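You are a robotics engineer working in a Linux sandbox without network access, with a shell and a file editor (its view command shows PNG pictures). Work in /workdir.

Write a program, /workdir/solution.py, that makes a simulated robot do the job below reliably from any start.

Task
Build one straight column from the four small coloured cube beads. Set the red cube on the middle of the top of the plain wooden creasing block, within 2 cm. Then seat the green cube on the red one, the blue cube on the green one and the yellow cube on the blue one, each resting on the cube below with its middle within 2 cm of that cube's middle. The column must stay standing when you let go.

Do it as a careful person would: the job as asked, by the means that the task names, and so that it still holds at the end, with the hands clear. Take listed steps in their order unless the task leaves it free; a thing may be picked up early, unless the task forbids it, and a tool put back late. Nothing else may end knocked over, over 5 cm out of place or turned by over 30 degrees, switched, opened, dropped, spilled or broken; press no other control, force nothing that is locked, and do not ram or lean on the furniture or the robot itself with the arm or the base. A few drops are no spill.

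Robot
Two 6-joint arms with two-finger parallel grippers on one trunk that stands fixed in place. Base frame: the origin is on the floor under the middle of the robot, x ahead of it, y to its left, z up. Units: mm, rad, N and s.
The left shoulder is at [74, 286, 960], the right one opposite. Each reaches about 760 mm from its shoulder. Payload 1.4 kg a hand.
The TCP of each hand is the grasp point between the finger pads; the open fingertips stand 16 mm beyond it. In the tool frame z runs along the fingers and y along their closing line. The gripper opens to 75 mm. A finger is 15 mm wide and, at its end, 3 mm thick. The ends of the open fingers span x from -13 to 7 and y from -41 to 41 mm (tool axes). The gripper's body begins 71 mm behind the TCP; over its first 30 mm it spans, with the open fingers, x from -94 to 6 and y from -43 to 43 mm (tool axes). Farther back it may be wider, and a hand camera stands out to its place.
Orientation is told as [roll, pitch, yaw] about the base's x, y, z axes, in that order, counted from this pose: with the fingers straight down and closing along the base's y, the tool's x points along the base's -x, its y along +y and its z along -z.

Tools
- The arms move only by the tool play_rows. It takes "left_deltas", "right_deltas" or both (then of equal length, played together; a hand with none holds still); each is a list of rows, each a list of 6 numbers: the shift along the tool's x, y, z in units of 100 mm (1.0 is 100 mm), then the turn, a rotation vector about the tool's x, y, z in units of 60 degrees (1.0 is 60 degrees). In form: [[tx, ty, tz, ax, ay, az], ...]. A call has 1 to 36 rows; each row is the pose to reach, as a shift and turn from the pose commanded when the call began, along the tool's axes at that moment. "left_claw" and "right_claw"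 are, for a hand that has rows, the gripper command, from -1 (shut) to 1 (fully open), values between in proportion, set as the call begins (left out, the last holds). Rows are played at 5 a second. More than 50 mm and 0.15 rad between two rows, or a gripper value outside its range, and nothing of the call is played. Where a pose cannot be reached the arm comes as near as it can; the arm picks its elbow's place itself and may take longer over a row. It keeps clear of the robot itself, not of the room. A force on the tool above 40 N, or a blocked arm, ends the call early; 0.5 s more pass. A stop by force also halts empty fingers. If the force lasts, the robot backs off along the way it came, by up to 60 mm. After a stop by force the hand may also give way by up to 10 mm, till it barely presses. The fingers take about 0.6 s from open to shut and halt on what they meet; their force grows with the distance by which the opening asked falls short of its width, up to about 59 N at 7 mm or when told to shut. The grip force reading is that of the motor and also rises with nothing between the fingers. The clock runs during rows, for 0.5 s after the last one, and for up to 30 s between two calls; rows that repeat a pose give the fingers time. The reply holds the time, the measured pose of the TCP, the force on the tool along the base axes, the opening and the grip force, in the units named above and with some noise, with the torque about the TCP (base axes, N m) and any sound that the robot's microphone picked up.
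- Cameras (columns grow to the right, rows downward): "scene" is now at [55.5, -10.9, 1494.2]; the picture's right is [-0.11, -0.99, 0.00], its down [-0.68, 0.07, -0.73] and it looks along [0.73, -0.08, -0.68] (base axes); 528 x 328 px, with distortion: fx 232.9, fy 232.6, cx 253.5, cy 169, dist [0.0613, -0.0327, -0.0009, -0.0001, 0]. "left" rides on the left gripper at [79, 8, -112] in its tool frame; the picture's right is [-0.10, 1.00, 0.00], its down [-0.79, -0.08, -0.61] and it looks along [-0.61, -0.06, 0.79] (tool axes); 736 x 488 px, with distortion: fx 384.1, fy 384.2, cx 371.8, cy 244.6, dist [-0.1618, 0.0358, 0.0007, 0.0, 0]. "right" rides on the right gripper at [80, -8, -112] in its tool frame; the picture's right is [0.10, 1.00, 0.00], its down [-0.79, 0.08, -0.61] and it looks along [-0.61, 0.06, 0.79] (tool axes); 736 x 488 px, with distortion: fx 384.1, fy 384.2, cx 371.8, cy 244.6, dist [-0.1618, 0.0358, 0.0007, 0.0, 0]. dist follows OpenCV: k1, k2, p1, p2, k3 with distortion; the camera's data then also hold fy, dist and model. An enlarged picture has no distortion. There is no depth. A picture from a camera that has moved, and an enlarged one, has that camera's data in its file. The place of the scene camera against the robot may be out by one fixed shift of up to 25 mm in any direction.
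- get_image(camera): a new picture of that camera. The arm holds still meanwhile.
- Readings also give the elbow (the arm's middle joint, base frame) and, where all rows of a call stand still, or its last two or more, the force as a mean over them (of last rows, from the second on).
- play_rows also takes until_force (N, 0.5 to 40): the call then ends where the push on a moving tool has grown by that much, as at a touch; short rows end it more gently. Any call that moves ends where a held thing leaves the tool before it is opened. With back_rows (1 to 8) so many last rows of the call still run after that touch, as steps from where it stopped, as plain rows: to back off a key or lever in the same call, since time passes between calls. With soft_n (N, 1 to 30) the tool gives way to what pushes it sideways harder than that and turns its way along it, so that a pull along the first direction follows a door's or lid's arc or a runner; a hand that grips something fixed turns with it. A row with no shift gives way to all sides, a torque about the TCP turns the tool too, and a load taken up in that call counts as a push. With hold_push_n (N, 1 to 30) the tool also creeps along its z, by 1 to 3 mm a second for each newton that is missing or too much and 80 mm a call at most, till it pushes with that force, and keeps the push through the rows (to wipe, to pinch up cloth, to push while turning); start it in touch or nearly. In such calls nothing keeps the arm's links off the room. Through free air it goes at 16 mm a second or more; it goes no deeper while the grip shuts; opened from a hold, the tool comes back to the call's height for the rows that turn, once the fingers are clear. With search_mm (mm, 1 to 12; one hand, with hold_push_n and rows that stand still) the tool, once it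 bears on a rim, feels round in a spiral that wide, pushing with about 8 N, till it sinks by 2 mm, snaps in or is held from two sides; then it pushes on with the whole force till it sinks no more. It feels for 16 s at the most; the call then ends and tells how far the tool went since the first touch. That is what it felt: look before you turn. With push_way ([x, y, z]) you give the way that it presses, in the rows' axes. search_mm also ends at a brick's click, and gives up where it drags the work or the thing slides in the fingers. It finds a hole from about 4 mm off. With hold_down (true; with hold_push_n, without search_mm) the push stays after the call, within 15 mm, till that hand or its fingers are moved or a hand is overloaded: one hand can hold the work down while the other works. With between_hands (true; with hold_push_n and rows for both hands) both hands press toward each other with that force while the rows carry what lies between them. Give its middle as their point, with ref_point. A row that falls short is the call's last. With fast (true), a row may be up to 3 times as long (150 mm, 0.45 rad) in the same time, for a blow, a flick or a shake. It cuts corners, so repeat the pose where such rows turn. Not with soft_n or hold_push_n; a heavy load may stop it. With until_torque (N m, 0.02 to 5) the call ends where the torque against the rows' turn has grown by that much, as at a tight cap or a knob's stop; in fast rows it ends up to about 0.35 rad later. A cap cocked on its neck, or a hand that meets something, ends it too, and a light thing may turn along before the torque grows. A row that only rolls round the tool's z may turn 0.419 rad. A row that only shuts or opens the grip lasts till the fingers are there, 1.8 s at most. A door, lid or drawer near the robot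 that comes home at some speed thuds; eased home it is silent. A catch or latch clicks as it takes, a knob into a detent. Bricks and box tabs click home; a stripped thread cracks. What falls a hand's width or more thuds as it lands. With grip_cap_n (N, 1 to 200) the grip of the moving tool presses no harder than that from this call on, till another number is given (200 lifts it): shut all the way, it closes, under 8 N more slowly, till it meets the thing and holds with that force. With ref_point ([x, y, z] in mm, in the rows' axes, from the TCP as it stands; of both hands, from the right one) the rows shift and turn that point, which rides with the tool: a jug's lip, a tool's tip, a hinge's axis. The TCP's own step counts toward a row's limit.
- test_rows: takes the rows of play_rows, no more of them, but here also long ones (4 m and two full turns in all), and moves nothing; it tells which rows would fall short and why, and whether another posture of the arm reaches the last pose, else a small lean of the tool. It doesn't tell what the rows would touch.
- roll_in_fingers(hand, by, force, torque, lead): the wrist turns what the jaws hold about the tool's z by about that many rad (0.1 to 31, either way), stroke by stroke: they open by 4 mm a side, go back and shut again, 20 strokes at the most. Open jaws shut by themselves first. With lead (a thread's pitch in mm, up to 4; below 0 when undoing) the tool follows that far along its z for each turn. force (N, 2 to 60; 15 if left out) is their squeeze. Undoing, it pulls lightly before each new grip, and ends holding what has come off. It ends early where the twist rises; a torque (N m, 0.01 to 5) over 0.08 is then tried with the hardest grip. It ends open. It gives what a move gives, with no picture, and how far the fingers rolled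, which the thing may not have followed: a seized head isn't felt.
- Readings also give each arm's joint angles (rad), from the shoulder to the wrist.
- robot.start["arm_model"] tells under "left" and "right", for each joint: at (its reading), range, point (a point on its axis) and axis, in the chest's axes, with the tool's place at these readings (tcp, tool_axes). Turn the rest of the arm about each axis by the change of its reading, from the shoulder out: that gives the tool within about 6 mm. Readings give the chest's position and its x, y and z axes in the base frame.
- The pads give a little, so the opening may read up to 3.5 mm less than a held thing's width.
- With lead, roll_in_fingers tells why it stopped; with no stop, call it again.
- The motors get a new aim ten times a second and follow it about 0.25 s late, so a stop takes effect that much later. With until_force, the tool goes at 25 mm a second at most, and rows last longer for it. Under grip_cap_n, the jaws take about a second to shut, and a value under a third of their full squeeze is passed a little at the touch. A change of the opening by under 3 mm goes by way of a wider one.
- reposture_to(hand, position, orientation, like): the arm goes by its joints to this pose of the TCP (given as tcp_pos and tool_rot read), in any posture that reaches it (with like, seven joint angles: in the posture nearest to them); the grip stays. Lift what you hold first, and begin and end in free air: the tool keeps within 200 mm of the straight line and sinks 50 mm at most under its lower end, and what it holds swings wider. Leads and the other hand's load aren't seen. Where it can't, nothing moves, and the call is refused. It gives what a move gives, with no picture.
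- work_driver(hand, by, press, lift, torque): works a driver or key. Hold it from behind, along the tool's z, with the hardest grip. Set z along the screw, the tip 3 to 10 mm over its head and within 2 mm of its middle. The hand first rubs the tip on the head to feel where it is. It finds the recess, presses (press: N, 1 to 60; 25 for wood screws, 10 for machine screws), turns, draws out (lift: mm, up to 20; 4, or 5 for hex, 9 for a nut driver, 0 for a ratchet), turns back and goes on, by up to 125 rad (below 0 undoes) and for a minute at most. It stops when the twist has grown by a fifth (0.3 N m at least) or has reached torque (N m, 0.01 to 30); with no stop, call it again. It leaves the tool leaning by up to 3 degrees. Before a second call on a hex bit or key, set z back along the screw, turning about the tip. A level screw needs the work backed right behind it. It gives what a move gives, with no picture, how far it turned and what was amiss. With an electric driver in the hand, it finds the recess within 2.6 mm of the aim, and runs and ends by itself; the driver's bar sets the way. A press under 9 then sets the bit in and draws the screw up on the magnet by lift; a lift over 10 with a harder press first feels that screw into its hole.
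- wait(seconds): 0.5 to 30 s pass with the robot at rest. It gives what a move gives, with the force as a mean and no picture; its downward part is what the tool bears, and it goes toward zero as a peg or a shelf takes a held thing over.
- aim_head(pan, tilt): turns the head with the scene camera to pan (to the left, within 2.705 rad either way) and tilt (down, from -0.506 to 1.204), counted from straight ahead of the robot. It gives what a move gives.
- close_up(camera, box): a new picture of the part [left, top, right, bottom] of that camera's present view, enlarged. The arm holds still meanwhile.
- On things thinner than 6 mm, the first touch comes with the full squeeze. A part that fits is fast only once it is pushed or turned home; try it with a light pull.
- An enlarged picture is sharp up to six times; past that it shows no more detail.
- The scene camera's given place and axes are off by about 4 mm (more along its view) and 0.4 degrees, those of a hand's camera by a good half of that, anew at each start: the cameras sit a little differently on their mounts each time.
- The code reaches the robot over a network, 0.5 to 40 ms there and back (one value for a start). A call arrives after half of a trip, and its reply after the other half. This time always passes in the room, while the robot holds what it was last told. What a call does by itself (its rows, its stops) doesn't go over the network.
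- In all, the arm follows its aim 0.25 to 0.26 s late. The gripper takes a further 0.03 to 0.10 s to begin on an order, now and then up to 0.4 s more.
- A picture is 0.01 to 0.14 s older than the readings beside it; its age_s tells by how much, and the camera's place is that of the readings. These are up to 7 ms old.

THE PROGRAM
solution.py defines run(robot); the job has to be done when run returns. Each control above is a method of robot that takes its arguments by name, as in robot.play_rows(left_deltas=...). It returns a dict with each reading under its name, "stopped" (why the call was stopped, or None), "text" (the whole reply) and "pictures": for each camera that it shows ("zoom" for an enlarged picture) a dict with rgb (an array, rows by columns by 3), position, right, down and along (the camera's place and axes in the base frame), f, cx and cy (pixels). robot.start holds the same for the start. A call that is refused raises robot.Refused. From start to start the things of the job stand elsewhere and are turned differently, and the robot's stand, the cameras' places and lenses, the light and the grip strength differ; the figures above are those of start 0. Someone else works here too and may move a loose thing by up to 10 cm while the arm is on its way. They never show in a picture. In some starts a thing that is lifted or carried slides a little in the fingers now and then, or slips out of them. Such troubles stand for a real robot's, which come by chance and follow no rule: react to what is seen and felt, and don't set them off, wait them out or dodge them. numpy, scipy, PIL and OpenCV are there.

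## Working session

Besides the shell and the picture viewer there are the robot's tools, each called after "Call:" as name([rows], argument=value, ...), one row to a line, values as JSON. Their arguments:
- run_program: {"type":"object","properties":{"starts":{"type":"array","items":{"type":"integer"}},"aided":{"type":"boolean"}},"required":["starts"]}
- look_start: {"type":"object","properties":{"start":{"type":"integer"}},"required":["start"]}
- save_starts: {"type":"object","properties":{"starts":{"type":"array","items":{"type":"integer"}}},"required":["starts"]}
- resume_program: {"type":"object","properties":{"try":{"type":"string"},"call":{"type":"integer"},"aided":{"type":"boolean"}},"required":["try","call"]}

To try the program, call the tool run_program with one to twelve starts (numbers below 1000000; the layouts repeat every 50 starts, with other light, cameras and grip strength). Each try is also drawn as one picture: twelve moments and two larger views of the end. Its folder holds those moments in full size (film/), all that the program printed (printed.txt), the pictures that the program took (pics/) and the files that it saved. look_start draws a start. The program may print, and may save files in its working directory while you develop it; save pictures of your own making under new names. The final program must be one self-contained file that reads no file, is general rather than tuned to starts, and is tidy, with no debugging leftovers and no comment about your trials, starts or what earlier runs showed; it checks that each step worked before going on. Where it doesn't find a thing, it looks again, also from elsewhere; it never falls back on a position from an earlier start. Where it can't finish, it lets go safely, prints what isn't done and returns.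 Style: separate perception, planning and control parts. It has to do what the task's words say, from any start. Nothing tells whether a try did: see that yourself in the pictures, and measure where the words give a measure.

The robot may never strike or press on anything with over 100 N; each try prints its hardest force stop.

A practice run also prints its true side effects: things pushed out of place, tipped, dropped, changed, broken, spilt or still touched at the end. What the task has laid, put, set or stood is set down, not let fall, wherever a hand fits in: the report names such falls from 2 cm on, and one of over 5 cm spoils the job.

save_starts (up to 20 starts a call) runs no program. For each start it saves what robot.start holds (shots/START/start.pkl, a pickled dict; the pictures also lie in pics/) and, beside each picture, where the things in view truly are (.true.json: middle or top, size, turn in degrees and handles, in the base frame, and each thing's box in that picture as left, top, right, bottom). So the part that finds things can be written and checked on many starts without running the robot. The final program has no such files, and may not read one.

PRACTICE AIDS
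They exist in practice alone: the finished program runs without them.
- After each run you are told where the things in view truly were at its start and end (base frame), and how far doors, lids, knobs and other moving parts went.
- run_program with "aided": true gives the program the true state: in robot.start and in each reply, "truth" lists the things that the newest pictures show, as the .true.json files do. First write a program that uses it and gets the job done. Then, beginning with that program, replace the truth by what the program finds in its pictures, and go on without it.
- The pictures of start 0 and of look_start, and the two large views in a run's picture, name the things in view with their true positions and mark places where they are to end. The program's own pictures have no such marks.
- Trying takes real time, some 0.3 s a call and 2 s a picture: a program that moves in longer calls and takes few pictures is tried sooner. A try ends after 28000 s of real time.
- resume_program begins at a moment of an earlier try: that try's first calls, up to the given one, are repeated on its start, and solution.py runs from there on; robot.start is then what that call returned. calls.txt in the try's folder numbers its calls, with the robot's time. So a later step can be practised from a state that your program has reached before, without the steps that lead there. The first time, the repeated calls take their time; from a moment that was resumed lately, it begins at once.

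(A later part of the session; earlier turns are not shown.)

```bash
cd /workdir && cat src/c_find.py src/d_plan.py
```

```text
def slide_onto_colour(view, solid, frame, colour, hidden, reach):
    """Shift a pose across the line of sight, by up to reach mm, to where that colour fills its outline."""
    shrink = 4
    inside = cv2.resize(view.silhouette(solid, frame).astype(np.float32), None, fx=1 / shrink, fy=1 / shrink)
    if inside.sum() < 4:
        return frame
    scale = view.scale_at(frame[:3, 3])
    rim = cv2.dilate(inside, np.ones((9, 9))) - inside
    evidence = np.clip(view.score(colour), -0.08, 0.08) * ~hidden
    evidence = cv2.resize(evidence.astype(np.float32), inside.shape[::-1], interpolation=cv2.INTER_AREA)
    margin = int(reach * scale / shrink) + 1
    match = cv2.matchTemplate(np.pad(evidence, margin), inside - rim, cv2.TM_CCORR)
    rows, columns = np.indices(match.shape) - margin
    match = (match - match.min()) * (1 - 0.1 * (rows ** 2 + columns ** 2) / margin ** 2)
    best = np.unravel_index(match.argmax(), match.shape)
    return shifted(frame, view.camera[:3, :2] @ [columns[best], rows[best]] * shrink / scale)


def fit_solid(view, colour, guesses, shift, tilt, swivel, hidden=None):
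    """The best fit from several (solid, pose) guesses, each good to about shift, tilt and swivel."""
    hidden = np.zeros(view.size[::-1], bool) if hidden is None else hidden
    spread = [shift, shift, shift, tilt, tilt, swivel]
    fits = []
    for solid, guess in guesses:
        start = slide_onto_colour(view, solid, guess, colour, hidden, 3 * shift)
        rough = fit_edges(view, solid, start, guess, spread, [22, 14, 8, 5], colour, hidden)
        fine = fit_edges(view, solid, rough.pose, guess, spread, [7, 5, 3, 2.5, 2.5], None, hidden)
        shown = view.silhouette(solid, fine.pose) & ~hidden
        coloured = (view.score(colour)[shown] > -0.03).mean() if shown.any() else 0.0
        fits.append(fine._replace(support=fine.support * min(1.0, coloured / 0.5)))
    return max(fits, key=lambda fit: fit.support)


def fit_fingertips(view, grip, gap):
    """Where the fingers really show, given the grip frame that the camera's data suggest."""
    fingers = fingers_solid(gap)
    spread = [4.0, 4.0, 4.0, 0.002, 0.002, 0.002]
    rough = fit_edges(view, fingers, grip, grip, spread, [50, 30, 15, 8, 5], "dark")
    hidden = np.zeros(view.size[::-1], bool)
    hidden[int(view.project(carry(rough.pose, [0, 0, -22]))[1]):] = True
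    return fit_edges(view, fingers, rough.pose, grip, spread, [5, 4, 3, 2.5, 2.5], None, hidden)


def stitch(pictures, focal=900.0):
    """Join enlarged pictures of a camera at rest into one picture."""
    spans = focal * np.array([[(np.array(corner) - [p["cx"], p["cy"]]) / p["f"]
                               for corner in ((0, 0), np.array(p["rgb"].shape[1::-1]) - 1)] for p in pictures])
    low, high = spans[:, 0].min(axis=0), spans[:, 1].max(axis=0)
    size = tuple((high - low).astype(int))
    rgb = np.zeros((size[1], size[0], 3), np.uint8)
    for picture in pictures:
        k = focal / picture["f"]
        warp = np.array([[k, 0, -low[0] - k * picture["cx"]], [0, k, -low[1] - k * picture["cy"]]])
        cv2.warpAffine(picture["rgb"], warp, size, dst=rgb, borderMode=cv2.BORDER_TRANSPARENT)
    return dict(pictures[0], rgb=rgb, f=focal, cx=-low[0], cy=-low[1])


def in_work_area(point, margin=40.0):
    low, high = WORK_AREA.min(axis=0) - margin, WORK_AREA.max(axis=0) + margin
    return bool(np.all((point[:2] > low[:2]) & (point[:2] < high[:2])))


def spot_beads(view, colour):
    """The patches that could be the bead of that colour, as (quality, pixel)."""
    count, labels, stats, centres = cv2.connectedComponentsWithStats((view.score(colour) > 0).astype(np.uint8))
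    ground = ((view.score("desk") > -0.15) | (view.score("wood") > 0)) & (view.score("dark") < 0.05)
    found = []
    for index in range(1, count):
        point = view.at_height(centres[index], DESK_HEIGHT + BEAD_SIZE / 2)
        side = BEAD_SIZE * view.scale_at(point)
        fill = stats[index, 4] / (side ** 2 * np.abs(view.ray(centres[index])).sum())
        sized = 0.15 < fill < 1.8 and stats[index, 2:4].max() < 2.2 * side
        if not (sized and in_work_area(point) and view.holds(centres[index], side)):
            continue
        patch = (labels == index).astype(np.uint8)
        near, far = (cv2.dilate(patch, np.ones((int(k * side) | 1,) * 2)) > 0 for k in (0.6, 1.6))
        contrast = view.score(colour)[patch > 0].mean() - np.median(view.score(colour)[far & ~near])
        quality = min(fill, 1 / fill) * min(contrast / 0.25, 1.0) ** 2 * ground[far & ~near].mean() ** 2
        found.append((quality, centres[index]))
    return found


def fit_on_plane(view, solid, starts, reaches):
    """The best of several fits in which the solid stays upright and at its height."""
    spread = [5.0, 5.0, 0.01, 1e-4, 1e-4, 0.2]
    return max((fit_edges(view, solid, start, start, spread, reaches) for start in starts),
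               key=lambda fit: fit.support)


def settle_bead(view, pixel, height):
    """The pose of a distant bead that shows at that pixel and has its middle at that height."""
    point = view.at_height(pixel, height)
    cube = bead_solid(1.4, 0.01)
    return fit_on_plane(view, cube, [upright(point, heading) for heading in np.radians(np.arange(0, 90, 15))],
                        [2.5, 2, 1.5]).pose


def find_block(view, cell=2.0):
    """The pose of the creasing block, or None: the best bar of wood colour, then fitted by its edges."""
    low, high = WORK_AREA.min(axis=0), WORK_AREA.max(axis=0)
    grid = np.stack(np.meshgrid(np.arange(low[0], high[0], cell), np.arange(low[1], high[1], cell),
                                [DESK_HEIGHT + BLOCK_HEIGHT / 2], indexing="ij"), axis=-1)[:, :, 0]
    wood = cv2.remap(np.clip(view.score("wood") / 0.05, -1, 1), view.project(grid).astype(np.float32),
                     None, cv2.INTER_LINEAR)
    x, y = np.meshgrid(*[np.arange(-60, 61, cell)] * 2, indexing="ij")
    headings = np.radians(np.arange(0, 180, 10))
    answers = []
    for heading in headings:
        along, across = x * np.cos(heading) + y * np.sin(heading), y * np.cos(heading) - x * np.sin(heading)
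        beyond = np.maximum(np.abs(along) - 43, np.abs(across) - 17)
        bar, rim = beyond < 0, (beyond > 4) & (beyond < 14)
        answers.append(cv2.filter2D(wood, -1, bar / bar.sum() - rim / rim.sum()))
    answers = np.array(answers)
    best, best_merit = None, 0.0
    for _ in range(3):
        k, i, j = np.unravel_index(answers.argmax(), answers.shape)
        starts = [upright(grid[i, j], headings[k] + flip) @ pose(None, [along, -3.0, BLOCK_HEIGHT / 2])
                  for flip in (0, np.pi) for along in (-4, 4)]
        fit = fit_on_plane(view, BLOCK, starts, [7, 5, 3, 2, 2])
        merit = fit.support * answers[k, i, j]
        if merit > max(best_merit, 0.5):
            best, best_merit = fit.pose, merit
        answers[:, np.linalg.norm(grid - grid[i, j], axis=-1) < 40] = 0
    return best


def split_desk(view):
    """Masks of the bare desk top, which is smooth and of the desk's colour, and of what stands on it."""
    warm, golden, bright = colour_levels(view.rgb, 1.0)
    channels = np.dstack([warm, golden, 0.35 * bright])
    slope = np.sqrt((cv2.Sobel(channels, -1, 1, 0) ** 2 + cv2.Sobel(channels, -1, 0, 1) ** 2).sum(axis=2)) / 8
    smooth = cv2.morphologyEx((slope < 0.04).astype(np.uint8), cv2.MORPH_OPEN, np.ones((3, 3)))
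    count, labels, stats, _ = cv2.connectedComponentsWithStats(smooth, connectivity=4)
    panels = [labels == index for index in range(1, count) if stats[index, 4] > 15000]
    panels = [panel for panel in panels if (view.score("desk")[panel] > 0).mean() > 0.5]
    brightest = max((np.median(bright[panel]) for panel in panels), default=0.0)
    bare, top = np.zeros_like(smooth), np.zeros_like(smooth)
    for panel in panels:
        if np.median(bright[panel]) > brightest - 0.6:
            bare[panel] = 1
            cv2.fillConvexPoly(top, cv2.convexHull(cv2.findNonZero(panel.astype(np.uint8))), 1)
    clutter = cv2.morphologyEx(1 - bare, cv2.MORPH_OPEN, cv2.getStructuringElement(cv2.MORPH_ELLIPSE, (13, 13)))
    top = cv2.morphologyEx(top, cv2.MORPH_CLOSE, np.ones((21, 21)))
    return (top > 0) & (clutter == 0), (cv2.erode(top, np.ones((7, 7))) > 0) & (clutter > 0)


def map_desk(view, known, cell=5.0):
    """Points that fill all that may stand on the desk besides the known things, and points on bare desk.

    Seen from one place, a thing may reach as high as its outline lets it.
    """
    bare, clutter = split_desk(view)
    explained = np.zeros_like(clutter)
    for solid, frame in known:
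        explained |= view.silhouette(solid, frame, grow=7.0)
    low, high = WORK_AREA.min(axis=0) - 40, WORK_AREA.max(axis=0) + 40
    grid = np.stack(np.meshgrid(np.arange(low[0], high[0], cell), np.arange(low[1], high[1], cell),
                                DESK_HEIGHT + np.arange(0, 170, cell), indexing="ij"), axis=-1)
    pixels = np.round(view.project(grid)).astype(int)
    shown = view.holds(pixels)
    column, row = np.moveaxis(np.clip(pixels, 0, view.size - 1), -1, 0)
    unknown = cv2.morphologyEx((clutter & ~explained).astype(np.uint8), cv2.MORPH_OPEN, np.ones((7, 7))) > 0
    # A thing may be wider than its foot, so the outline is widened before it is followed upward.
    widened = cv2.dilate(unknown.astype(np.uint8), np.ones((7, 7))) > 0
    upheld = np.logical_and.accumulate(widened[row, column] & shown, axis=2)
    return grid[upheld & unknown[row, column]], grid[:, :, 0][(bare[row, column] & shown)[:, :, 0]]


def resting_height(view, pixel, block, column):
    """How high the middle of a loose bead lies: on the column, on the block or on the desk."""
    if column:
        height = column[-1][2, 3] + BEAD_SIZE
        if np.linalg.norm(view.at_height(pixel, height)[:2] - column[-1][:2, 3]) < 6.0:
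            return height
    height = block[2, 3] + BEAD_SIZE / 2
    along, across, _ = np.abs(carry(inverse(block), view.at_height(pixel, height)))
    return height if along < 43.0 and across < 11.0 else DESK_HEIGHT + BEAD_SIZE / 2


def find_column(view, block, patches, built):
    """The poses of those of the built beads that still show above the middle of the block."""
    column = []
    for level, colour in enumerate(ORDER[:built]):
        axis = (column[-1] if column else block)[:2, 3]
        height = block[2, 3] + (level + 0.5) * BEAD_SIZE
        # Of a covered bead only the near side shows, and that lies half a bead towards the camera.
        covered = level < built - 1
        beyond = covered * unit(np.append(axis - view.eye[:2], 0.0)) * BEAD_SIZE / 2
        points = [view.at_height(pixel, height) + beyond for _, pixel in patches[colour]]
        points = [point for point in points if np.linalg.norm(point[:2] - axis) < 11.0]
        if not points:
            break
        column.append(pose(block[:3, :3], points[0]))
    return column


class Scene:
    """The block, the column on it, the loose beads and all else on the desk, from a distant view."""

    def __init__(self, view, block, built, doubted):
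        self.block = block
        patches = {colour: spot_beads(view, colour) for colour in ORDER}
        self.column = find_column(view, block, patches, built)
        self.loose = {}
        for colour in ORDER[len(self.column):]:
            pixel = likeliest(view, patches[colour], doubted[colour])
            if pixel is not None:
                self.loose[colour] = settle_bead(view, pixel, resting_height(view, pixel, block, self.column))
        beads = self.column + list(self.loose.values())
        self.clutter, self.bare = map_desk(view, [(BLOCK, block)] + [(BEAD, bead) for bead in beads])

    def seat(self):
        """Where the next bead of the column belongs."""
        return stacked(self.column[-1], BEAD_SIZE) if self.column else stacked(self.block, BEAD_SIZE / 2)

    def obstacles(self, without, with_block=True):
        """A search tree of points on everything but the bead of that colour."""
        bodies = [(BEAD, bead) for colour, bead in self.loose.items() if colour != without]
        if with_block:
            bodies += [(BLOCK, self.block)] + [(BEAD, bead) for bead in self.column]
        return cKDTree(np.vstack([self.clutter] + [carry(frame, solid.skin()) for solid, frame in bodies]))


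def likeliest(view, patches, doubted):
    """The pixel of the best patch, or None; a place where the bead was sought in vain counts less."""
    best, best_quality = None, 0.3
    for quality, pixel in patches:
        point = view.at_height(pixel, DESK_HEIGHT + BEAD_SIZE / 2)
        quality *= 0.75 ** sum(np.linalg.norm(point[:2] - place[:2]) < 15.0 for place in doubted)
        if quality > best_quality:
            best, best_quality = pixel, quality
    return best


# ============================================================================= planning

class Arm:
    """The kinematics of one arm, from the robot's own description of it."""

    JOINTS = [0, 1, 3, 4, 5, 6]

    def __init__(self, start, side):
        model = start["arm_model"][side]
        chest = np.array(start["chest position"])
        self.side = side
        self.zero = np.array(model["at"])[self.JOINTS]
        self.limits = np.array(model["range"])[self.JOINTS].T
        self.pivots = np.array(model["point"])[self.JOINTS] + chest
        self.axes = unit(np.array(model["axis"])[self.JOINTS])
        self.tip = pose(turn(turn_vector(np.array(model["tool_axes"]).T)), np.array(model["tcp"]) + chest)
        self.tip = self.tip @ pose(None, FINGERTIP)

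    def bearing(self, point):
        return np.arctan2(*(point - self.pivots[0])[1::-1])

    def distance(self, points):
        return np.linalg.norm((points - self.pivots[0])[..., :2], axis=-1)

    def forward(self, joints):
        """The grip frames and their Jacobians for rows of joint angles."""
        frames = np.tile(np.eye(4), (len(joints), 1, 1))
        pivots, axes = [], []
        for pivot, axis, angles in zip(self.pivots, self.axes, (joints - self.zero).T):
            pivots.append(frames[:, :3, :3] @ pivot + frames[:, :3, 3])
            axes.append(frames[:, :3, :3] @ axis)
            joint = np.tile(np.eye(4), (len(joints), 1, 1))
            joint[:, :3, :3] = turn(np.outer(angles, axis))
            joint[:, :3, 3] = pivot - joint[:, :3, :3] @ pivot
            frames = frames @ joint
        frames = frames @ self.tip
        twists = np.concatenate([np.cross(axes, frames[:, :3, 3] - np.array(pivots)), axes], axis=2)
        return frames, twists.transpose(1, 2, 0)

    @staticmethod
    def joint_steps(jacobians, starts, ends):
        """The small changes of the joints that lead from grip frames to others near them."""
        lever = np.array([1, 1, 1, 600.0, 600.0, 600.0])
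        swing = turn_vector(ends[:, :3, :3] @ starts[:, :3, :3].transpose(0, 2, 1))
        error = np.hstack([ends[:, :3, 3] - starts[:, :3, 3], swing]) * lever
        weighted = jacobians * lever[:, None]
        back = weighted.transpose(0, 2, 1)
        return np.linalg.solve(back @ weighted + 25.0 * np.eye(6), back @ error[..., None])[..., 0], error

    def shortfall(self, grips):
        """By about how many mm the arm misses each of these grip frames."""
        joints = np.tile([0.0, 0.8, 1.2, 0.6, 1.57, 0.0], (len(grips), 1))
        joints[:, 0] = [self.bearing(grip[:3, 3]) for grip in grips]
        for _ in range(30):
            frames, jacobians = self.forward(joints)
            step, error = self.joint_steps(jacobians, frames, grips)
            step *= 0.3 / np.maximum(np.abs(step).max(axis=1, keepdims=True), 0.3)
            joints = np.clip(joints + step, self.limits[0] + 0.04, self.limits[1] - 0.04)
        return np.linalg.norm(error, axis=1)


def hand_points():
    """Points on the fingers, the gripper's body, the camera and its line of sight, in the grip frame."""
    points = []
    for depth in np.arange(0, 89, 8):
        for x in np.linspace(0, -11 - 1.02 * depth, 2 + depth // 16):
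            points += [(x, side * (WORKING_GAP / 2 + 3 + 0.3 * depth), -depth) for side in (-1, 1)]
    points += [(x, y, z) for x in (-100, -50, 0) for y in (-48, 0, 48) for z in (-90, -130, -170)]
    points += [(x, y, z) for x in (30, 60, 88) for y in (-20, 20) for z in (-115, -145)]
    points += list(np.linspace([10, 0, -17], [64, 0, -110], 6))
    return np.array(points, float)


HAND = hand_points()
HAND_MARGIN = 8.0 + 0.1 * np.linalg.norm(HAND, axis=1)
LEANS = np.radians([20, 25, 30, 35, 40, 45, 50])
Grasp = namedtuple("Grasp", "cost grip")
Transfer = namedtuple("Transfer", "cost side pick")


def hold(lean):
    """The pose in the grip frame of a bead that is pinched well by a hand of that lean."""
    return inverse(pose(leaning(lean), [-4.5 + 5.7 * lean, 0.0, -3.0]))


def crowding(obstacles, grips):
    """For each grip frame, a cost that grows as the hand comes near anything."""
    points = np.array([carry(grip, HAND) for grip in grips])
    distances = obstacles.query(points, distance_upper_bound=1.5 * HAND_MARGIN.max())[0]
    lack = np.clip(1.0 - distances / (1.5 * HAND_MARGIN), 0.0, 1.0) ** 2
    return 8.0 * lack.max(axis=1) + 0.6 * lack.sum(axis=1)


def best_grasp(arm, obstacles, spot, held, skew_cost, offset=np.zeros(3)):
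    """The best grip frame that has a bead, held so, upright at the spot with any heading.

    The offset is how far the arm's readings put the spot from where the obstacles were mapped.
    """
    skews = np.radians(np.arange(0, 360, 7.5))
    grips = np.array([spot @ upright([0, 0, 0], skew) @ inverse(held) for skew in skews])
    bearing = arm.bearing(spot[:3, 3])
    swings = np.abs(wrapped(np.arctan2(-grips[:, 0, 1], grips[:, 1, 1]) - bearing))
    grips, skews, swings = (values[swings < 1.2] for values in (grips, skews, swings))
    outward = np.array([np.cos(bearing), np.sin(bearing), 0.0])
    cost = (skew_cost * np.abs(wrapped(skews, np.pi / 2)) + 0.8 * swings ** 2
            + crowding(obstacles, [shifted(grip, -offset) for grip in grips])
            + 0.1 * arm.shortfall(np.array([shifted(grip, 25.0 * outward) for grip in grips]))
            + 0.8 * arm.shortfall(np.array([shifted(grip, 3.0 * outward) for grip in grips])))
    return Grasp(cost.min(), grips[cost.argmin()])


def plan_transfer(arms, scene, colour, bead, seat, offset=np.zeros(3)):
    """The best arm and pick for a bead, with the same lean fit for the seat if one is given."""
    near_bead, near_seat = scene.obstacles(colour), scene.obstacles(colour, with_block=False)
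    plans = []
    for arm in arms:
        for lean in LEANS:
            pick = best_grasp(arm, near_bead, bead, hold(lean), 4.0, offset)
            place = 0.0 if seat is None else best_grasp(arm, near_seat, seat, hold(lean), 1.0).cost
            plans.append(Transfer(pick.cost + place + 1.5 * lean, arm.side, pick.grip))
    return min(plans, key=lambda plan: plan.cost)


def free_spot(arms, scene, colour):
    """A place for a bead on bare desk, far from other things and edges, and near both arms."""
    obstacles = scene.obstacles(colour)
    spots = scene.bare[::7]
    surrounded = cKDTree(scene.bare).query_ball_point(spots, 70.0, return_length=True)
    room = np.minimum(obstacles.query(spots + 10 * UP, distance_upper_bound=90.0)[0], 90.0)
    reach = np.max([arm.distance(spots) for arm in arms], axis=0)
    merit = room + 250.0 * surrounded / surrounded.max() - 0.5 * np.maximum(reach, 460.0)
    return upright(spots[merit.argmax()] + UP * BEAD_SIZE / 2, 0.0)


def clear_height(obstacles, start, end, lowest):
    """The height from which on the hand passes everything on its way between two grip frames."""
    for height in lowest + np.arange(0.0, 130.0, 15.0):
        ends = [shifted(grip, UP * (height - grip[2, 3])) for grip in (start, end)]
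        points = np.array([carry(blend(*ends, part), HAND) for part in np.linspace(0, 1, 25)])
        if obstacles.query(points, distance_upper_bound=40.0)[0].min() > 32.0:
            break
    return height
```

```bash
cd /workdir && cat src/e_control.py; cat dev/debug.py dev/show.py dev/lib.py dev/build.sh
```

```text
# ============================================================================== control

class Setback(Exception):
    """A step did not work out; the desk has to be looked over again."""


def close_up(robot, name, lens, camera, points):
    """An enlarged picture of the part of a camera's view that holds the points."""
    local = carry(inverse(camera), points)
    local[:, 2] = np.maximum(local[:, 2], 0.7 * np.abs(local[:, :2]).max(axis=1))
    pixels = cv2.projectPoints(local, np.zeros(3), np.zeros(3), lens_matrix(lens),
                               np.asarray(lens.get("dist", np.zeros(5)), float))[0][:, 0]
    full = np.array(lens["rgb"].shape[1::-1], float)
    size = full * np.clip((np.ptp(pixels, axis=0) / full).max(), 1 / 6, 0.98)
    corner = np.clip((pixels.min(axis=0) + pixels.max(axis=0) - size) / 2, 0, full - size)
    box = [int(round(value)) for value in (*corner, *(corner + size))]
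    return robot.close_up(camera=name, box=box)["pictures"]["zoom"]


class Hand:
    """One arm with its gripper and camera. All poses are as this arm's readings have them."""

    SLACK = np.array([0.005, 0.010, 0.007, 0.005, 0.003, 0.003])    # half of each joint's dead band

    def __init__(self, robot, side):
        self.robot, self.side = robot, side
        self.arm = Arm(robot.start, side)
        self.read(robot.start)
        self.command = self.tool
        self.lens = robot.start["pictures"][side]
        self.mount = inverse(self.tool) @ camera_pose(self.lens)
        self.tip = pose(None, FINGERTIP)
        self.calibrated = False
        self.loaded = np.zeros(6)       # where each joint stands in its dead band, from -1 to 1
        self.held = None                # the fit of the held bead, in the grip frame

    def read(self, reply):
        rotation = Rotation.from_euler("xyz", reply[self.side + "_tool_rot"]).as_matrix()
        self.tool = pose(rotation @ FINGERS_DOWN, reply[self.side + "_tcp_pos"])
        self.joints = np.array(reply[self.side + "_joint angles"])[Arm.JOINTS]
        self.gap = reply[self.side + "_finger_gap"]

    @property
    def grip(self):
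        return self.tool @ self.tip

    def play(self, path, gap=None, **options):
        """Command a row for each grip frame of the path."""
        steps = [inverse(self.command) @ grip @ inverse(self.tip) for grip in path]
        options[self.side + "_deltas"] = [(np.r_[step[:3, 3] / 100, turn_vector(step[:3, :3]) * 3 / np.pi]).tolist()
                                          for step in steps]
        if gap is not None:
            options[self.side + "_claw"] = 2 * gap / FULL_GAP - 1
        reply = self.robot.play_rows(**options)
        before, asked = self.joints, self.joint_step(self.command @ self.tip, path[-1])
        self.read(reply)
        moved = self.joints - before
        self.loaded = np.where(np.abs(moved) > 0.004, np.sign(moved),
                               np.clip(self.loaded + (asked - moved) / self.SLACK, -1, 1))
        self.command = self.command @ steps[-1]
        if reply["stopped"] or np.linalg.norm((self.command - self.tool)[:3, 3]) > 40.0:
            self.command = self.tool
            raise Setback(f"the {self.side} arm was stopped: {reply['stopped'] or 'it fell short'}")

    def jacobian(self):
        return self.arm.forward(self.joints[None])[1]

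    def joint_step(self, start, end):
        return Arm.joint_steps(self.jacobian(), start[None], end[None])[0][0]

    def move(self, goal, gap=None):
        """Go straight to a grip frame, starting and ending gently, and slower with a bead."""
        start = self.command @ self.tip
        way = inverse(start) @ goal
        length = np.linalg.norm(way[:3, 3]) / (20.0 if self.held else 28.0)
        rows = int(np.clip(np.ceil(max(length, np.linalg.norm(turn_vector(way[:3, :3])) / 0.08)) + 1, 2, 35))
        parts = 0.5 - 0.5 * np.cos(np.pi * np.arange(1, rows + 1) / rows)
        self.play([blend(start, goal, part) for part in parts] + [goal], gap)

    def nudge(self, goal, take_up_slack=True):
        """Move by what is missing to a nearby grip frame; joints that turn back get their slack added."""
        step = self.joint_step(self.grip, goal)
        slack = (np.sign(step) - self.loaded) * self.SLACK * np.clip(np.abs(step) / 0.002 - 0.5, 0, 1)
        extra = self.jacobian()[0] @ slack * take_up_slack
        aim = self.command @ self.tip
        self.move(pose(turn(extra[3:]) @ goal[:3, :3] @ self.grip[:3, :3].T @ aim[:3, :3],
                       aim[:3, 3] + goal[:3, 3] - self.grip[:3, 3] + extra[:3]))

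    def rise_to(self, height):
        aim = self.command @ self.tip
        if aim[2, 3] < height:
            self.move(shifted(aim, UP * (height - aim[2, 3])))

    def travel(self, goal, height, gap=None):
        """Go up to that height and over to above the goal."""
        self.rise_to(height)
        self.move(shifted(goal, UP * (height - goal[2, 3])), gap)

    def set_gap(self, gap, rows=4, **options):
        self.play([self.command @ self.tip] * rows, gap, **options)

    def park(self):
        """Stand clear of the desk and of the scene camera's view."""
        side = 1 if self.side == "left" else -1
        goal = pose(turn(-0.75 * side * UP) @ leaning(0.45), [340.0, 400.0 * side, 985.0])
        if np.linalg.norm((self.grip - goal)[:3, 3]) > 30.0:
            self.rise_to(DESK_HEIGHT + 170.0)
            self.move(goal)

    def look(self, points):
        view = View(close_up(self.robot, self.side, self.lens, self.tool @ self.mount, points))
        self.tool = view.camera @ inverse(self.mount)
        return view

    def look_at(self, solid, frame, margin):
        return self.look(np.vstack([carry(frame, solid.points) + margin * way
                                    for way in np.vstack([np.eye(3), -np.eye(3)])]))

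    def calibrate(self):
        """Measure where the fully open fingertips lie in front of the camera."""
        view = self.look(carry(self.grip, [(0, y, z) for y in (-50, 50) for z in (-25, 20)]))
        fit = fit_fingertips(view, self.grip, self.gap)
        if fit.support > 0.6:
            self.tip = pose(None, carry(inverse(self.tool), fit.pose[:3, 3]))
            self.calibrated = True

    def shadow(self, view):
        """Mask of what the fingers and a held bead cover."""
        mask = view.silhouette(fingers_solid(self.gap), self.grip, grow=0.7)
        if self.held:
            mask |= view.silhouette(self.held.solid, self.grip @ self.held.pose, grow=0.7)
        return mask

    def find(self, colour, shapes, guess, leeway, swivels):
        """Fit a thing that should lie within leeway mm of the guess, first roughly, then enlarged."""
        view = self.look_at(shapes[0], guess, leeway)
        guesses = [(shapes[0], guess @ upright([0, 0, 0], swivel)) for swivel in swivels]
        fit = fit_solid(view, colour, guesses, leeway / 3, 0.05, 0.2, self.shadow(view))
        view = self.look_at(fit.solid, fit.pose, 8.0)
        fit = fit_solid(view, colour, [(shape, fit.pose) for shape in shapes], 6.0, 0.05, 0.1, self.shadow(view))
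        if fit.support < 0.45:
            raise Setback(f"nothing {colour} of the right shape is where it was seen")
        return fit

    def follow(self, colour, known):
        """Fit a thing again after a small move."""
        view = self.look_at(known.solid, known.pose, 6.0)
        fit = fit_solid(view, colour, [(known.solid, known.pose)], 3.0, 0.015, 0.02, self.shadow(view))
        if fit.support < 0.4:
            return self.find(colour, [known.solid], known.pose, 15.0, (0.0, -0.4, 0.4))
        return fit

    def check_held(self, colour):
        """Fit the bead in the fingers again, since it may have slid."""
        if not 7.0 < self.gap < 19.0:
            self.held = None
            raise Setback(f"the {colour} bead is not in the fingers")
        view = self.look_at(BEAD, self.grip @ self.held.pose, 8.0)
        hidden = view.silhouette(fingers_solid(self.gap), self.grip, grow=0.7)
        solid, guess = self.held.solid, self.grip @ self.held.pose
        fit = fit_solid(view, colour, [(solid, guess)], 2.0, 0.04, 0.04, hidden)
        if fit.support < 0.7:
            tips = [pose(turn(angle * self.grip[:3, 1]) @ guess[:3, :3], guess[:3, 3]) for angle in (-0.5, -0.25, 0, 0.25, 0.5)]
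            fit = fit_solid(view, colour, [(solid, tip) for tip in tips], 5.0, 0.15, 0.15, hidden)
        self.held = fit._replace(pose=inverse(self.grip) @ fit.pose)
        if fit.support < 0.35:
            raise Setback(f"the {colour} bead cannot be made out in the fingers")

    def descend(self, measure, tolerance):
        """Bring a frame that rides with the hand down on a target; measure() gives both anew."""
        unanswered, last = 0.0, None
        for _ in range(30):
            riding, target = measure()
            *aside, height = carry(inverse(target), riding[:3, 3])
            miss = np.hypot(*aside)
            unanswered = unanswered + height - last if last is not None and height < 4.0 else 0.0
            if (height < 0.6 or unanswered > 4.0) and miss < 1.6 * tolerance:
                return
            in_line = miss < tolerance + 0.25 * height or (height < 4.0 and miss < 1.6 * tolerance)
            last = 0.45 * height - 0.6 if in_line else max(min(height, 25.0), 6.0)
            goal = stacked(target, last)
            if height < 15.0:
                goal = pose(riding[:3, :3], goal[:3, 3])
            self.nudge(goal @ inverse(riding) @ self.grip, take_up_slack=height > 4.0 or not in_line)
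        raise Setback(f"the {self.side} hand did not settle on its target")

    def lower_to_desk(self):
        """Go down in short steps until the hand no longer follows."""
        heights = [self.grip[2, 3]]
        while len(heights) < 3 or heights[-3] - heights[-1] > 2.5:
            self.move(shifted(self.command @ self.tip, -3.0 * UP))
            heights.append(self.grip[2, 3])

    def let_go(self):
        self.set_gap(WORKING_GAP)
        self.held = None
        self.rise_to(self.grip[2, 3] + 35.0)


class Stacker:
    """Looks the desk over, moves one bead, checks the result, and so on until the column stands."""

    def __init__(self, robot):
        self.robot = robot
        self.hands = {side: Hand(robot, side) for side in SIDES}
        self.arms = [hand.arm for hand in self.hands.values()]
        self.built = 0
        self.doubted = {colour: [] for colour in ORDER}

    def scene_view(self):
        self.robot.aim_head(pan=0.0, tilt=1.0)
        lens = self.robot.get_image(camera="scene")["pictures"]["scene"]
        low, high = WORK_AREA.min(axis=0), WORK_AREA.max(axis=0)
        tiles = []
        for x in ((0.0, 0.47), (0.42, 1.0)):
            for y in ((0.0, 0.51), (0.49, 1.0)):
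                corners = [low + (high - low) * [a, b, 0] for a in x for b in y]
                tiles.append(close_up(self.robot, "scene", lens, camera_pose(lens), corners))
        return View(stitch(tiles))

    def survey(self):
        for hand in self.hands.values():
            hand.park()
        view = self.scene_view()
        block = find_block(view)
        if block is None:
            raise Setback("the block is not to be seen")
        scene = Scene(view, block, self.built, self.doubted)
        self.built = len(scene.column)
        return scene

    def pick(self, hand, scene, colour, plan, seat):
        seen = scene.loose[colour]
        hand.travel(plan.pick, DESK_HEIGHT + 150.0, WORKING_GAP if hand.calibrated else FULL_GAP)
        if not hand.calibrated:
            hand.calibrate()
        hand.move(shifted(plan.pick, 60.0 * UP), WORKING_GAP)
        self.doubted[colour].append(seen[:3, 3])
        bead = hand.find(colour, BEAD_LIES, seen, 45.0, (0.0, -0.5, 0.5))
        self.doubted[colour].pop()
        offset = bead.pose[:3, 3] - seen[:3, 3]
        plan = plan_transfer([hand.arm], scene, colour, bead.pose, seat, offset)
        held = inverse(plan.pick) @ bead.pose
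        hand.nudge(stacked(bead.pose, 45.0) @ inverse(held))

        def measure():
            nonlocal bead
            bead = hand.follow(colour, bead)
            return hand.grip @ held, bead.pose

        hand.descend(measure, tolerance=1.5)
        hand.set_gap(0.0, rows=7, grip_cap_n=12.0)
        hand.held = bead._replace(pose=inverse(hand.grip) @ bead.pose)
        hand.rise_to(hand.grip[2, 3] + 30.0)
        hand.check_held(colour)

    def bring(self, hand, scene, colour, spot, hover):
        """Carry the held bead, as low as is safe, to so many mm above a spot."""
        grasp = best_grasp(hand.arm, scene.obstacles(colour, with_block=False), spot, hand.held.pose, 1.0)
        lowest = max(grasp.grip[2, 3] + hover, hand.grip[2, 3])
        hand.travel(grasp.grip, clear_height(scene.obstacles(colour), hand.grip, grasp.grip, lowest))
        hand.move(shifted(grasp.grip, hover * UP))

    def set_aside(self, hand, scene, colour):
        self.bring(hand, scene, colour, free_spot(self.arms, scene, colour), 50.0)
        hand.move(shifted(hand.command @ hand.tip, -25.0 * UP))
        hand.lower_to_desk()
        hand.let_go()

    def stack(self, hand, scene, colour):
        seat = scene.seat()
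        self.bring(hand, scene, colour, seat, 45.0)
        hand.check_held(colour)
        if scene.column:
            below, rise = ORDER[self.built - 1], BEAD_SIZE
            base = hand.find(below, BEAD_LIES, scene.column[-1], 45.0, (0.0, -0.5, 0.5))
        else:
            below, rise = "wood", BEAD_SIZE / 2
            base = hand.find(below, [BLOCK], scene.block, 45.0, (0.0, np.pi))
        offset = stacked(base.pose, rise)[:3, 3] - seat[:3, 3]
        grasp = best_grasp(hand.arm, scene.obstacles(colour, with_block=False), stacked(base.pose, rise),
                           hand.held.pose, 1.0, offset)
        resting = inverse(base.pose) @ grasp.grip @ hand.held.pose
        hand.nudge(stacked(base.pose @ resting, 35.0) @ inverse(hand.held.pose))

        def measure():
            nonlocal base
            hand.check_held(colour)
            base = hand.follow(below, base)
            return hand.grip @ hand.held.pose, base.pose @ resting

        hand.descend(measure, tolerance=1.0)
        bead = hand.held._replace(pose=hand.grip @ hand.held.pose)
        hand.let_go()
        bead = hand.follow(colour, bead)
        view = hand.look_at(base.solid, base.pose, 8.0)
        hidden = hand.shadow(view) | view.silhouette(bead.solid, bead.pose, grow=0.7)
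        base = fit_solid(view, below, [(base.solid, base.pose)], 4.0, 0.03, 0.03, hidden)
        error = carry(inverse(base.pose @ resting), bead.pose[:3, 3])
        print("seated", colour, error.round(2), round(base.support, 2))
        if np.hypot(*error[:2]) > (3.2 if scene.column else 5.0) or abs(error[2]) > 4.0:
            raise Setback(f"the {colour} bead does not sit well")
        self.built += 1

    def advance(self, scene):
        """Move one bead: onto the column if that can be done well, else to a better place on the desk."""
        colour = ORDER[self.built]
        seat = scene.seat()
        if colour not in scene.loose:
            raise Setback(f"the {colour} bead is not to be seen")
        plan = plan_transfer(self.arms, scene, colour, scene.loose[colour], seat)
        fetch = plan_transfer(self.arms, scene, colour, scene.loose[colour], None)
        if fetch.cost + 4.0 < plan.cost:
            plan, seat = fetch, None
        hand = self.hands[plan.side]
        try:
            self.pick(hand, scene, colour, plan, seat)
            if seat is not None:
                self.stack(hand, scene, colour)
        finally:
            if hand.held:
                self.set_aside(hand, scene, colour)

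    def work(self):
        for _ in range(12):
            try:
                scene = self.survey()
                if self.built == len(ORDER):
                    return True
                self.advance(scene)
            except Setback as setback:
                print(f"Looking again, as {setback}.")
        return False


def run(robot):
    stacker = Stacker(robot)
    if stacker.work():
        print("The column of four beads stands on the block.")
    else:
        print("Not done: the column lacks", ", ".join(ORDER[stacker.built:]))


# ---- development tracing
import pickle, time, traceback
np.set_printoptions(linewidth=200, suppress=True, precision=1)
_LOG = []
def _wrap():
    g = globals()
    real_fit = g['fit_solid']
    def fit_solid(view, colour, guesses, shift, tilt, swivel, hidden=None):
        f = real_fit(view, colour, guesses, shift, tilt, swivel, hidden)
        gs = guesses[0][1]
        k = BEAD_LIES.index(f.solid) if f.solid in BEAD_LIES else -1
        print(f"    fit#{len(_LOG)} {colour} k{k} sup {f.support:.2f} at {f.pose[:3,3]} d {f.pose[:3,3]-gs[:3,3]} tilt {np.degrees(f.pose[:2,2])} drot {np.degrees(turn_vector(f.pose[:3,:3]@gs[:3,:3].T))} f{view.focal:.0f}")
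        _LOG.append(dict(view=dict(rgb=view.rgb.astype(np.uint8), f=view.focal, cx=view.centre[0], cy=view.centre[1], position=view.eye, right=view.camera[:3,0], down=view.camera[:3,1], along=view.camera[:3,2]),
                         colour=colour, guesses=[(BEAD_LIES.index(s) if s in BEAD_LIES else -1, p) for s, p in guesses], spread=(shift, tilt, swivel), hidden=None if hidden is None else np.packbits(hidden), fit=(k, f.pose, f.support)))
        return f
    g['fit_solid'] = fit_solid
    real_play = Hand.play
    def play(self, path, gap=None, **o):
        b = self.grip
        try:
            real_play(self, path, gap, **o)
        finally:
            aim = self.command @ self.tip
            lean = np.degrees(np.arccos(-self.grip[2,2]))
            print(f"  {self.side} n{len(path)} at {self.grip[:3,3]} moved {self.grip[:3,3]-b[:3,3]} lag {self.grip[:3,3]-aim[:3,3]} lean {lean:.0f} gap {self.gap} load {self.loaded}")
    Hand.play = play
    real_desc = Hand.descend
    def descend(self, measure, *a, **k):
        def m():
            r, t = measure()
            print(f"  > error {carry(inverse(t), r[:3,3])} rot {np.degrees(turn_vector(t[:3,:3].T@r[:3,:3]))}")
            return r, t
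        return real_desc(self, m, *a, **k)
    Hand.descend = descend
    real_cal = Hand.calibrate
    def calibrate(self):
        real_cal(self); print('calibrate', self.side, self.calibrated, self.tip[:3,3]-FINGERTIP)
    Hand.calibrate = calibrate
    real_plan = g['plan_transfer']
    def plan_transfer(arms, scene, colour, bead, seat, *a):
        p = real_plan(arms, scene, colour, bead, seat, *a)
        arm = [x for x in arms if x.side == p.side][0]; h = np.arctan2(-p.pick[0,1], p.pick[1,1])
        print(f"plan {colour} {'direct' if seat is not None else 'fetch'} {p.side} cost {p.cost:.1f} radial {arm.distance(bead[:3,3]):.0f} lean {np.degrees(np.arccos(-p.pick[2,2])):.0f} swing {np.degrees(wrapped(h-arm.bearing(bead[:3,3]))):.0f} skew {np.degrees(wrapped(h-heading_of(bead),np.pi/2)):.0f}")
        return p
    g['plan_transfer'] = plan_transfer
    real_view = Stacker.scene_view
    def scene_view(self):
        view = real_view(self)
        _LOG.append(dict(view=dict(rgb=view.rgb.astype(np.uint8), f=view.focal, cx=view.centre[0], cy=view.centre[1], position=view.eye, right=view.camera[:3,0], down=view.camera[:3,1], along=view.camera[:3,2]), colour='scene', built=self.built))
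        return view
    Stacker.scene_view = scene_view
    real_survey = Stacker.survey
    def survey(self):
        s = real_survey(self)
        print(f'SURVEY#{len(_LOG)-1} block', s.block[:2,3], round(np.degrees(heading_of(s.block))), 'column', [c[:2,3] for c in s.column], 'loose', {c: p[:3,3].round().tolist() for c, p in s.loose.items()})
        return s
    Stacker.survey = survey
    real_run = g['run']
    def run(robot):
        class Spy:
            start = robot.start; Refused = robot.Refused
            def __getattr__(self, name):
                def call(**k):
                    r = getattr(robot, name)(**k)
                    if r.get('stopped'): print('STOPPED', r['stopped'], '|', r['text'][:400].replace('\n', ' ; '))
                    extra = [l for l in r['text'].split('\n') if 'sound' in l.lower() or 'heard' in l.lower()]
                    if extra: print('SOUND', extra)
                    return r
                return call
        try:
            real_run(Spy())
        except Exception:
            print(traceback.format_exc())
        for e in _LOG: e['view']['rgb'] = cv2.imencode('.jpg', e['view']['rgb'], [1, 97, cv2.IMWRITE_JPEG_SAMPLING_FACTOR, cv2.IMWRITE_JPEG_SAMPLING_FACTOR_444])[1]
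        pickle.dump(_LOG, open('log.pkl', 'wb'))
    g['run'] = run
_wrap()
from lib import *
def load(d):
    log=pickle.load(open(glob.glob(f'/workdir/runs/{d}*/log.pkl')[0],'rb'));return log
def view_of(e):
    p=dict(e['view']);p['rgb']=cv2.imdecode(p['rgb'],1);return View(p)
def solid_of(k): return BLOCK if k<0 else BEAD_LIES[k]
def hidden_of(e,v): return None if e['hidden'] is None else np.unpackbits(e['hidden'])[:v.size.prod()].reshape(v.size[::-1])>0
if __name__=='__main__':
    log=load(sys.argv[1]);ims=[]
    for i in map(int,sys.argv[2:]):
        e=log[i];v=view_of(e)
        if e['colour']=='scene':
            B=find_block(v);im=draw(v,[(BLOCK,B)],size=(552,366)) if B is not None else draw(v,[],size=(552,366))
            ims.append(im)
            if B is not None: im=cv2.resize(cv2.getRectSubPix(v.rgb.astype(np.uint8),(138,92),tuple(map(float,v.project(B[:3,3]+[0,0,15])))),(552,366),interpolation=cv2.INTER_CUBIC)
        else:
            im=draw(v,[(solid_of(e['fit'][0]),e['fit'][1])],size=(552,366))
            cv2.putText(im,f"{i} {e['colour']} {e['fit'][2]:.2f}",(5,20),0,.6,(255,255,255),2)
        ims.append(im)
    sheet(ims,min(4,len(ims)))
import glob,pickle,sys,time
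exec(''.join(open(f).read() for f in sorted(glob.glob('/workdir/src/*.py'))))
np.set_printoptions(linewidth=200,suppress=True,precision=2)
def draw(view,items,crop=None,size=None,gain=1.0):
    k=2;im=cv2.resize(np.clip(view.rgb*gain,0,255).astype(np.uint8),None,fx=k,fy=k,interpolation=cv2.INTER_CUBIC)
    for solid,T in items:
        e,o=solid.edges_seen_from(carry(inverse(T),view.eye),False)
        for a,b in (view.project(carry(T,e))+.5)*k-.5:
            cv2.line(im,tuple((a*16).astype(int)),tuple((b*16).astype(int)),(0,255,255),1,cv2.LINE_AA,4)
    if crop:
        c=np.mean([view.project(carry(T,s.points.mean(0))) for s,T in items],0)*k
        im=cv2.getRectSubPix(im,(crop*k,crop*k),(float(c[0]),float(c[1])))
    if size: im=cv2.resize(im,size,interpolation=cv2.INTER_AREA)
    return im
def sheet(ims,n,name='/workdir/dev/v.png'):
    ims=list(ims)
    while len(ims)%n: ims.append(np.zeros_like(ims[0]))
    cv2.imwrite(name,np.vstack([np.hstack(ims[i:i+n]) for i in range(0,len(ims),n)])[:,:,::-1])
#!/bin/bash
cd /workdir
if [ "$1" = final ]; then cat src/*.py > solution.py; else cat src/*.py dev/debug.py > solution.py; fi
python3 -c "import solution"
```

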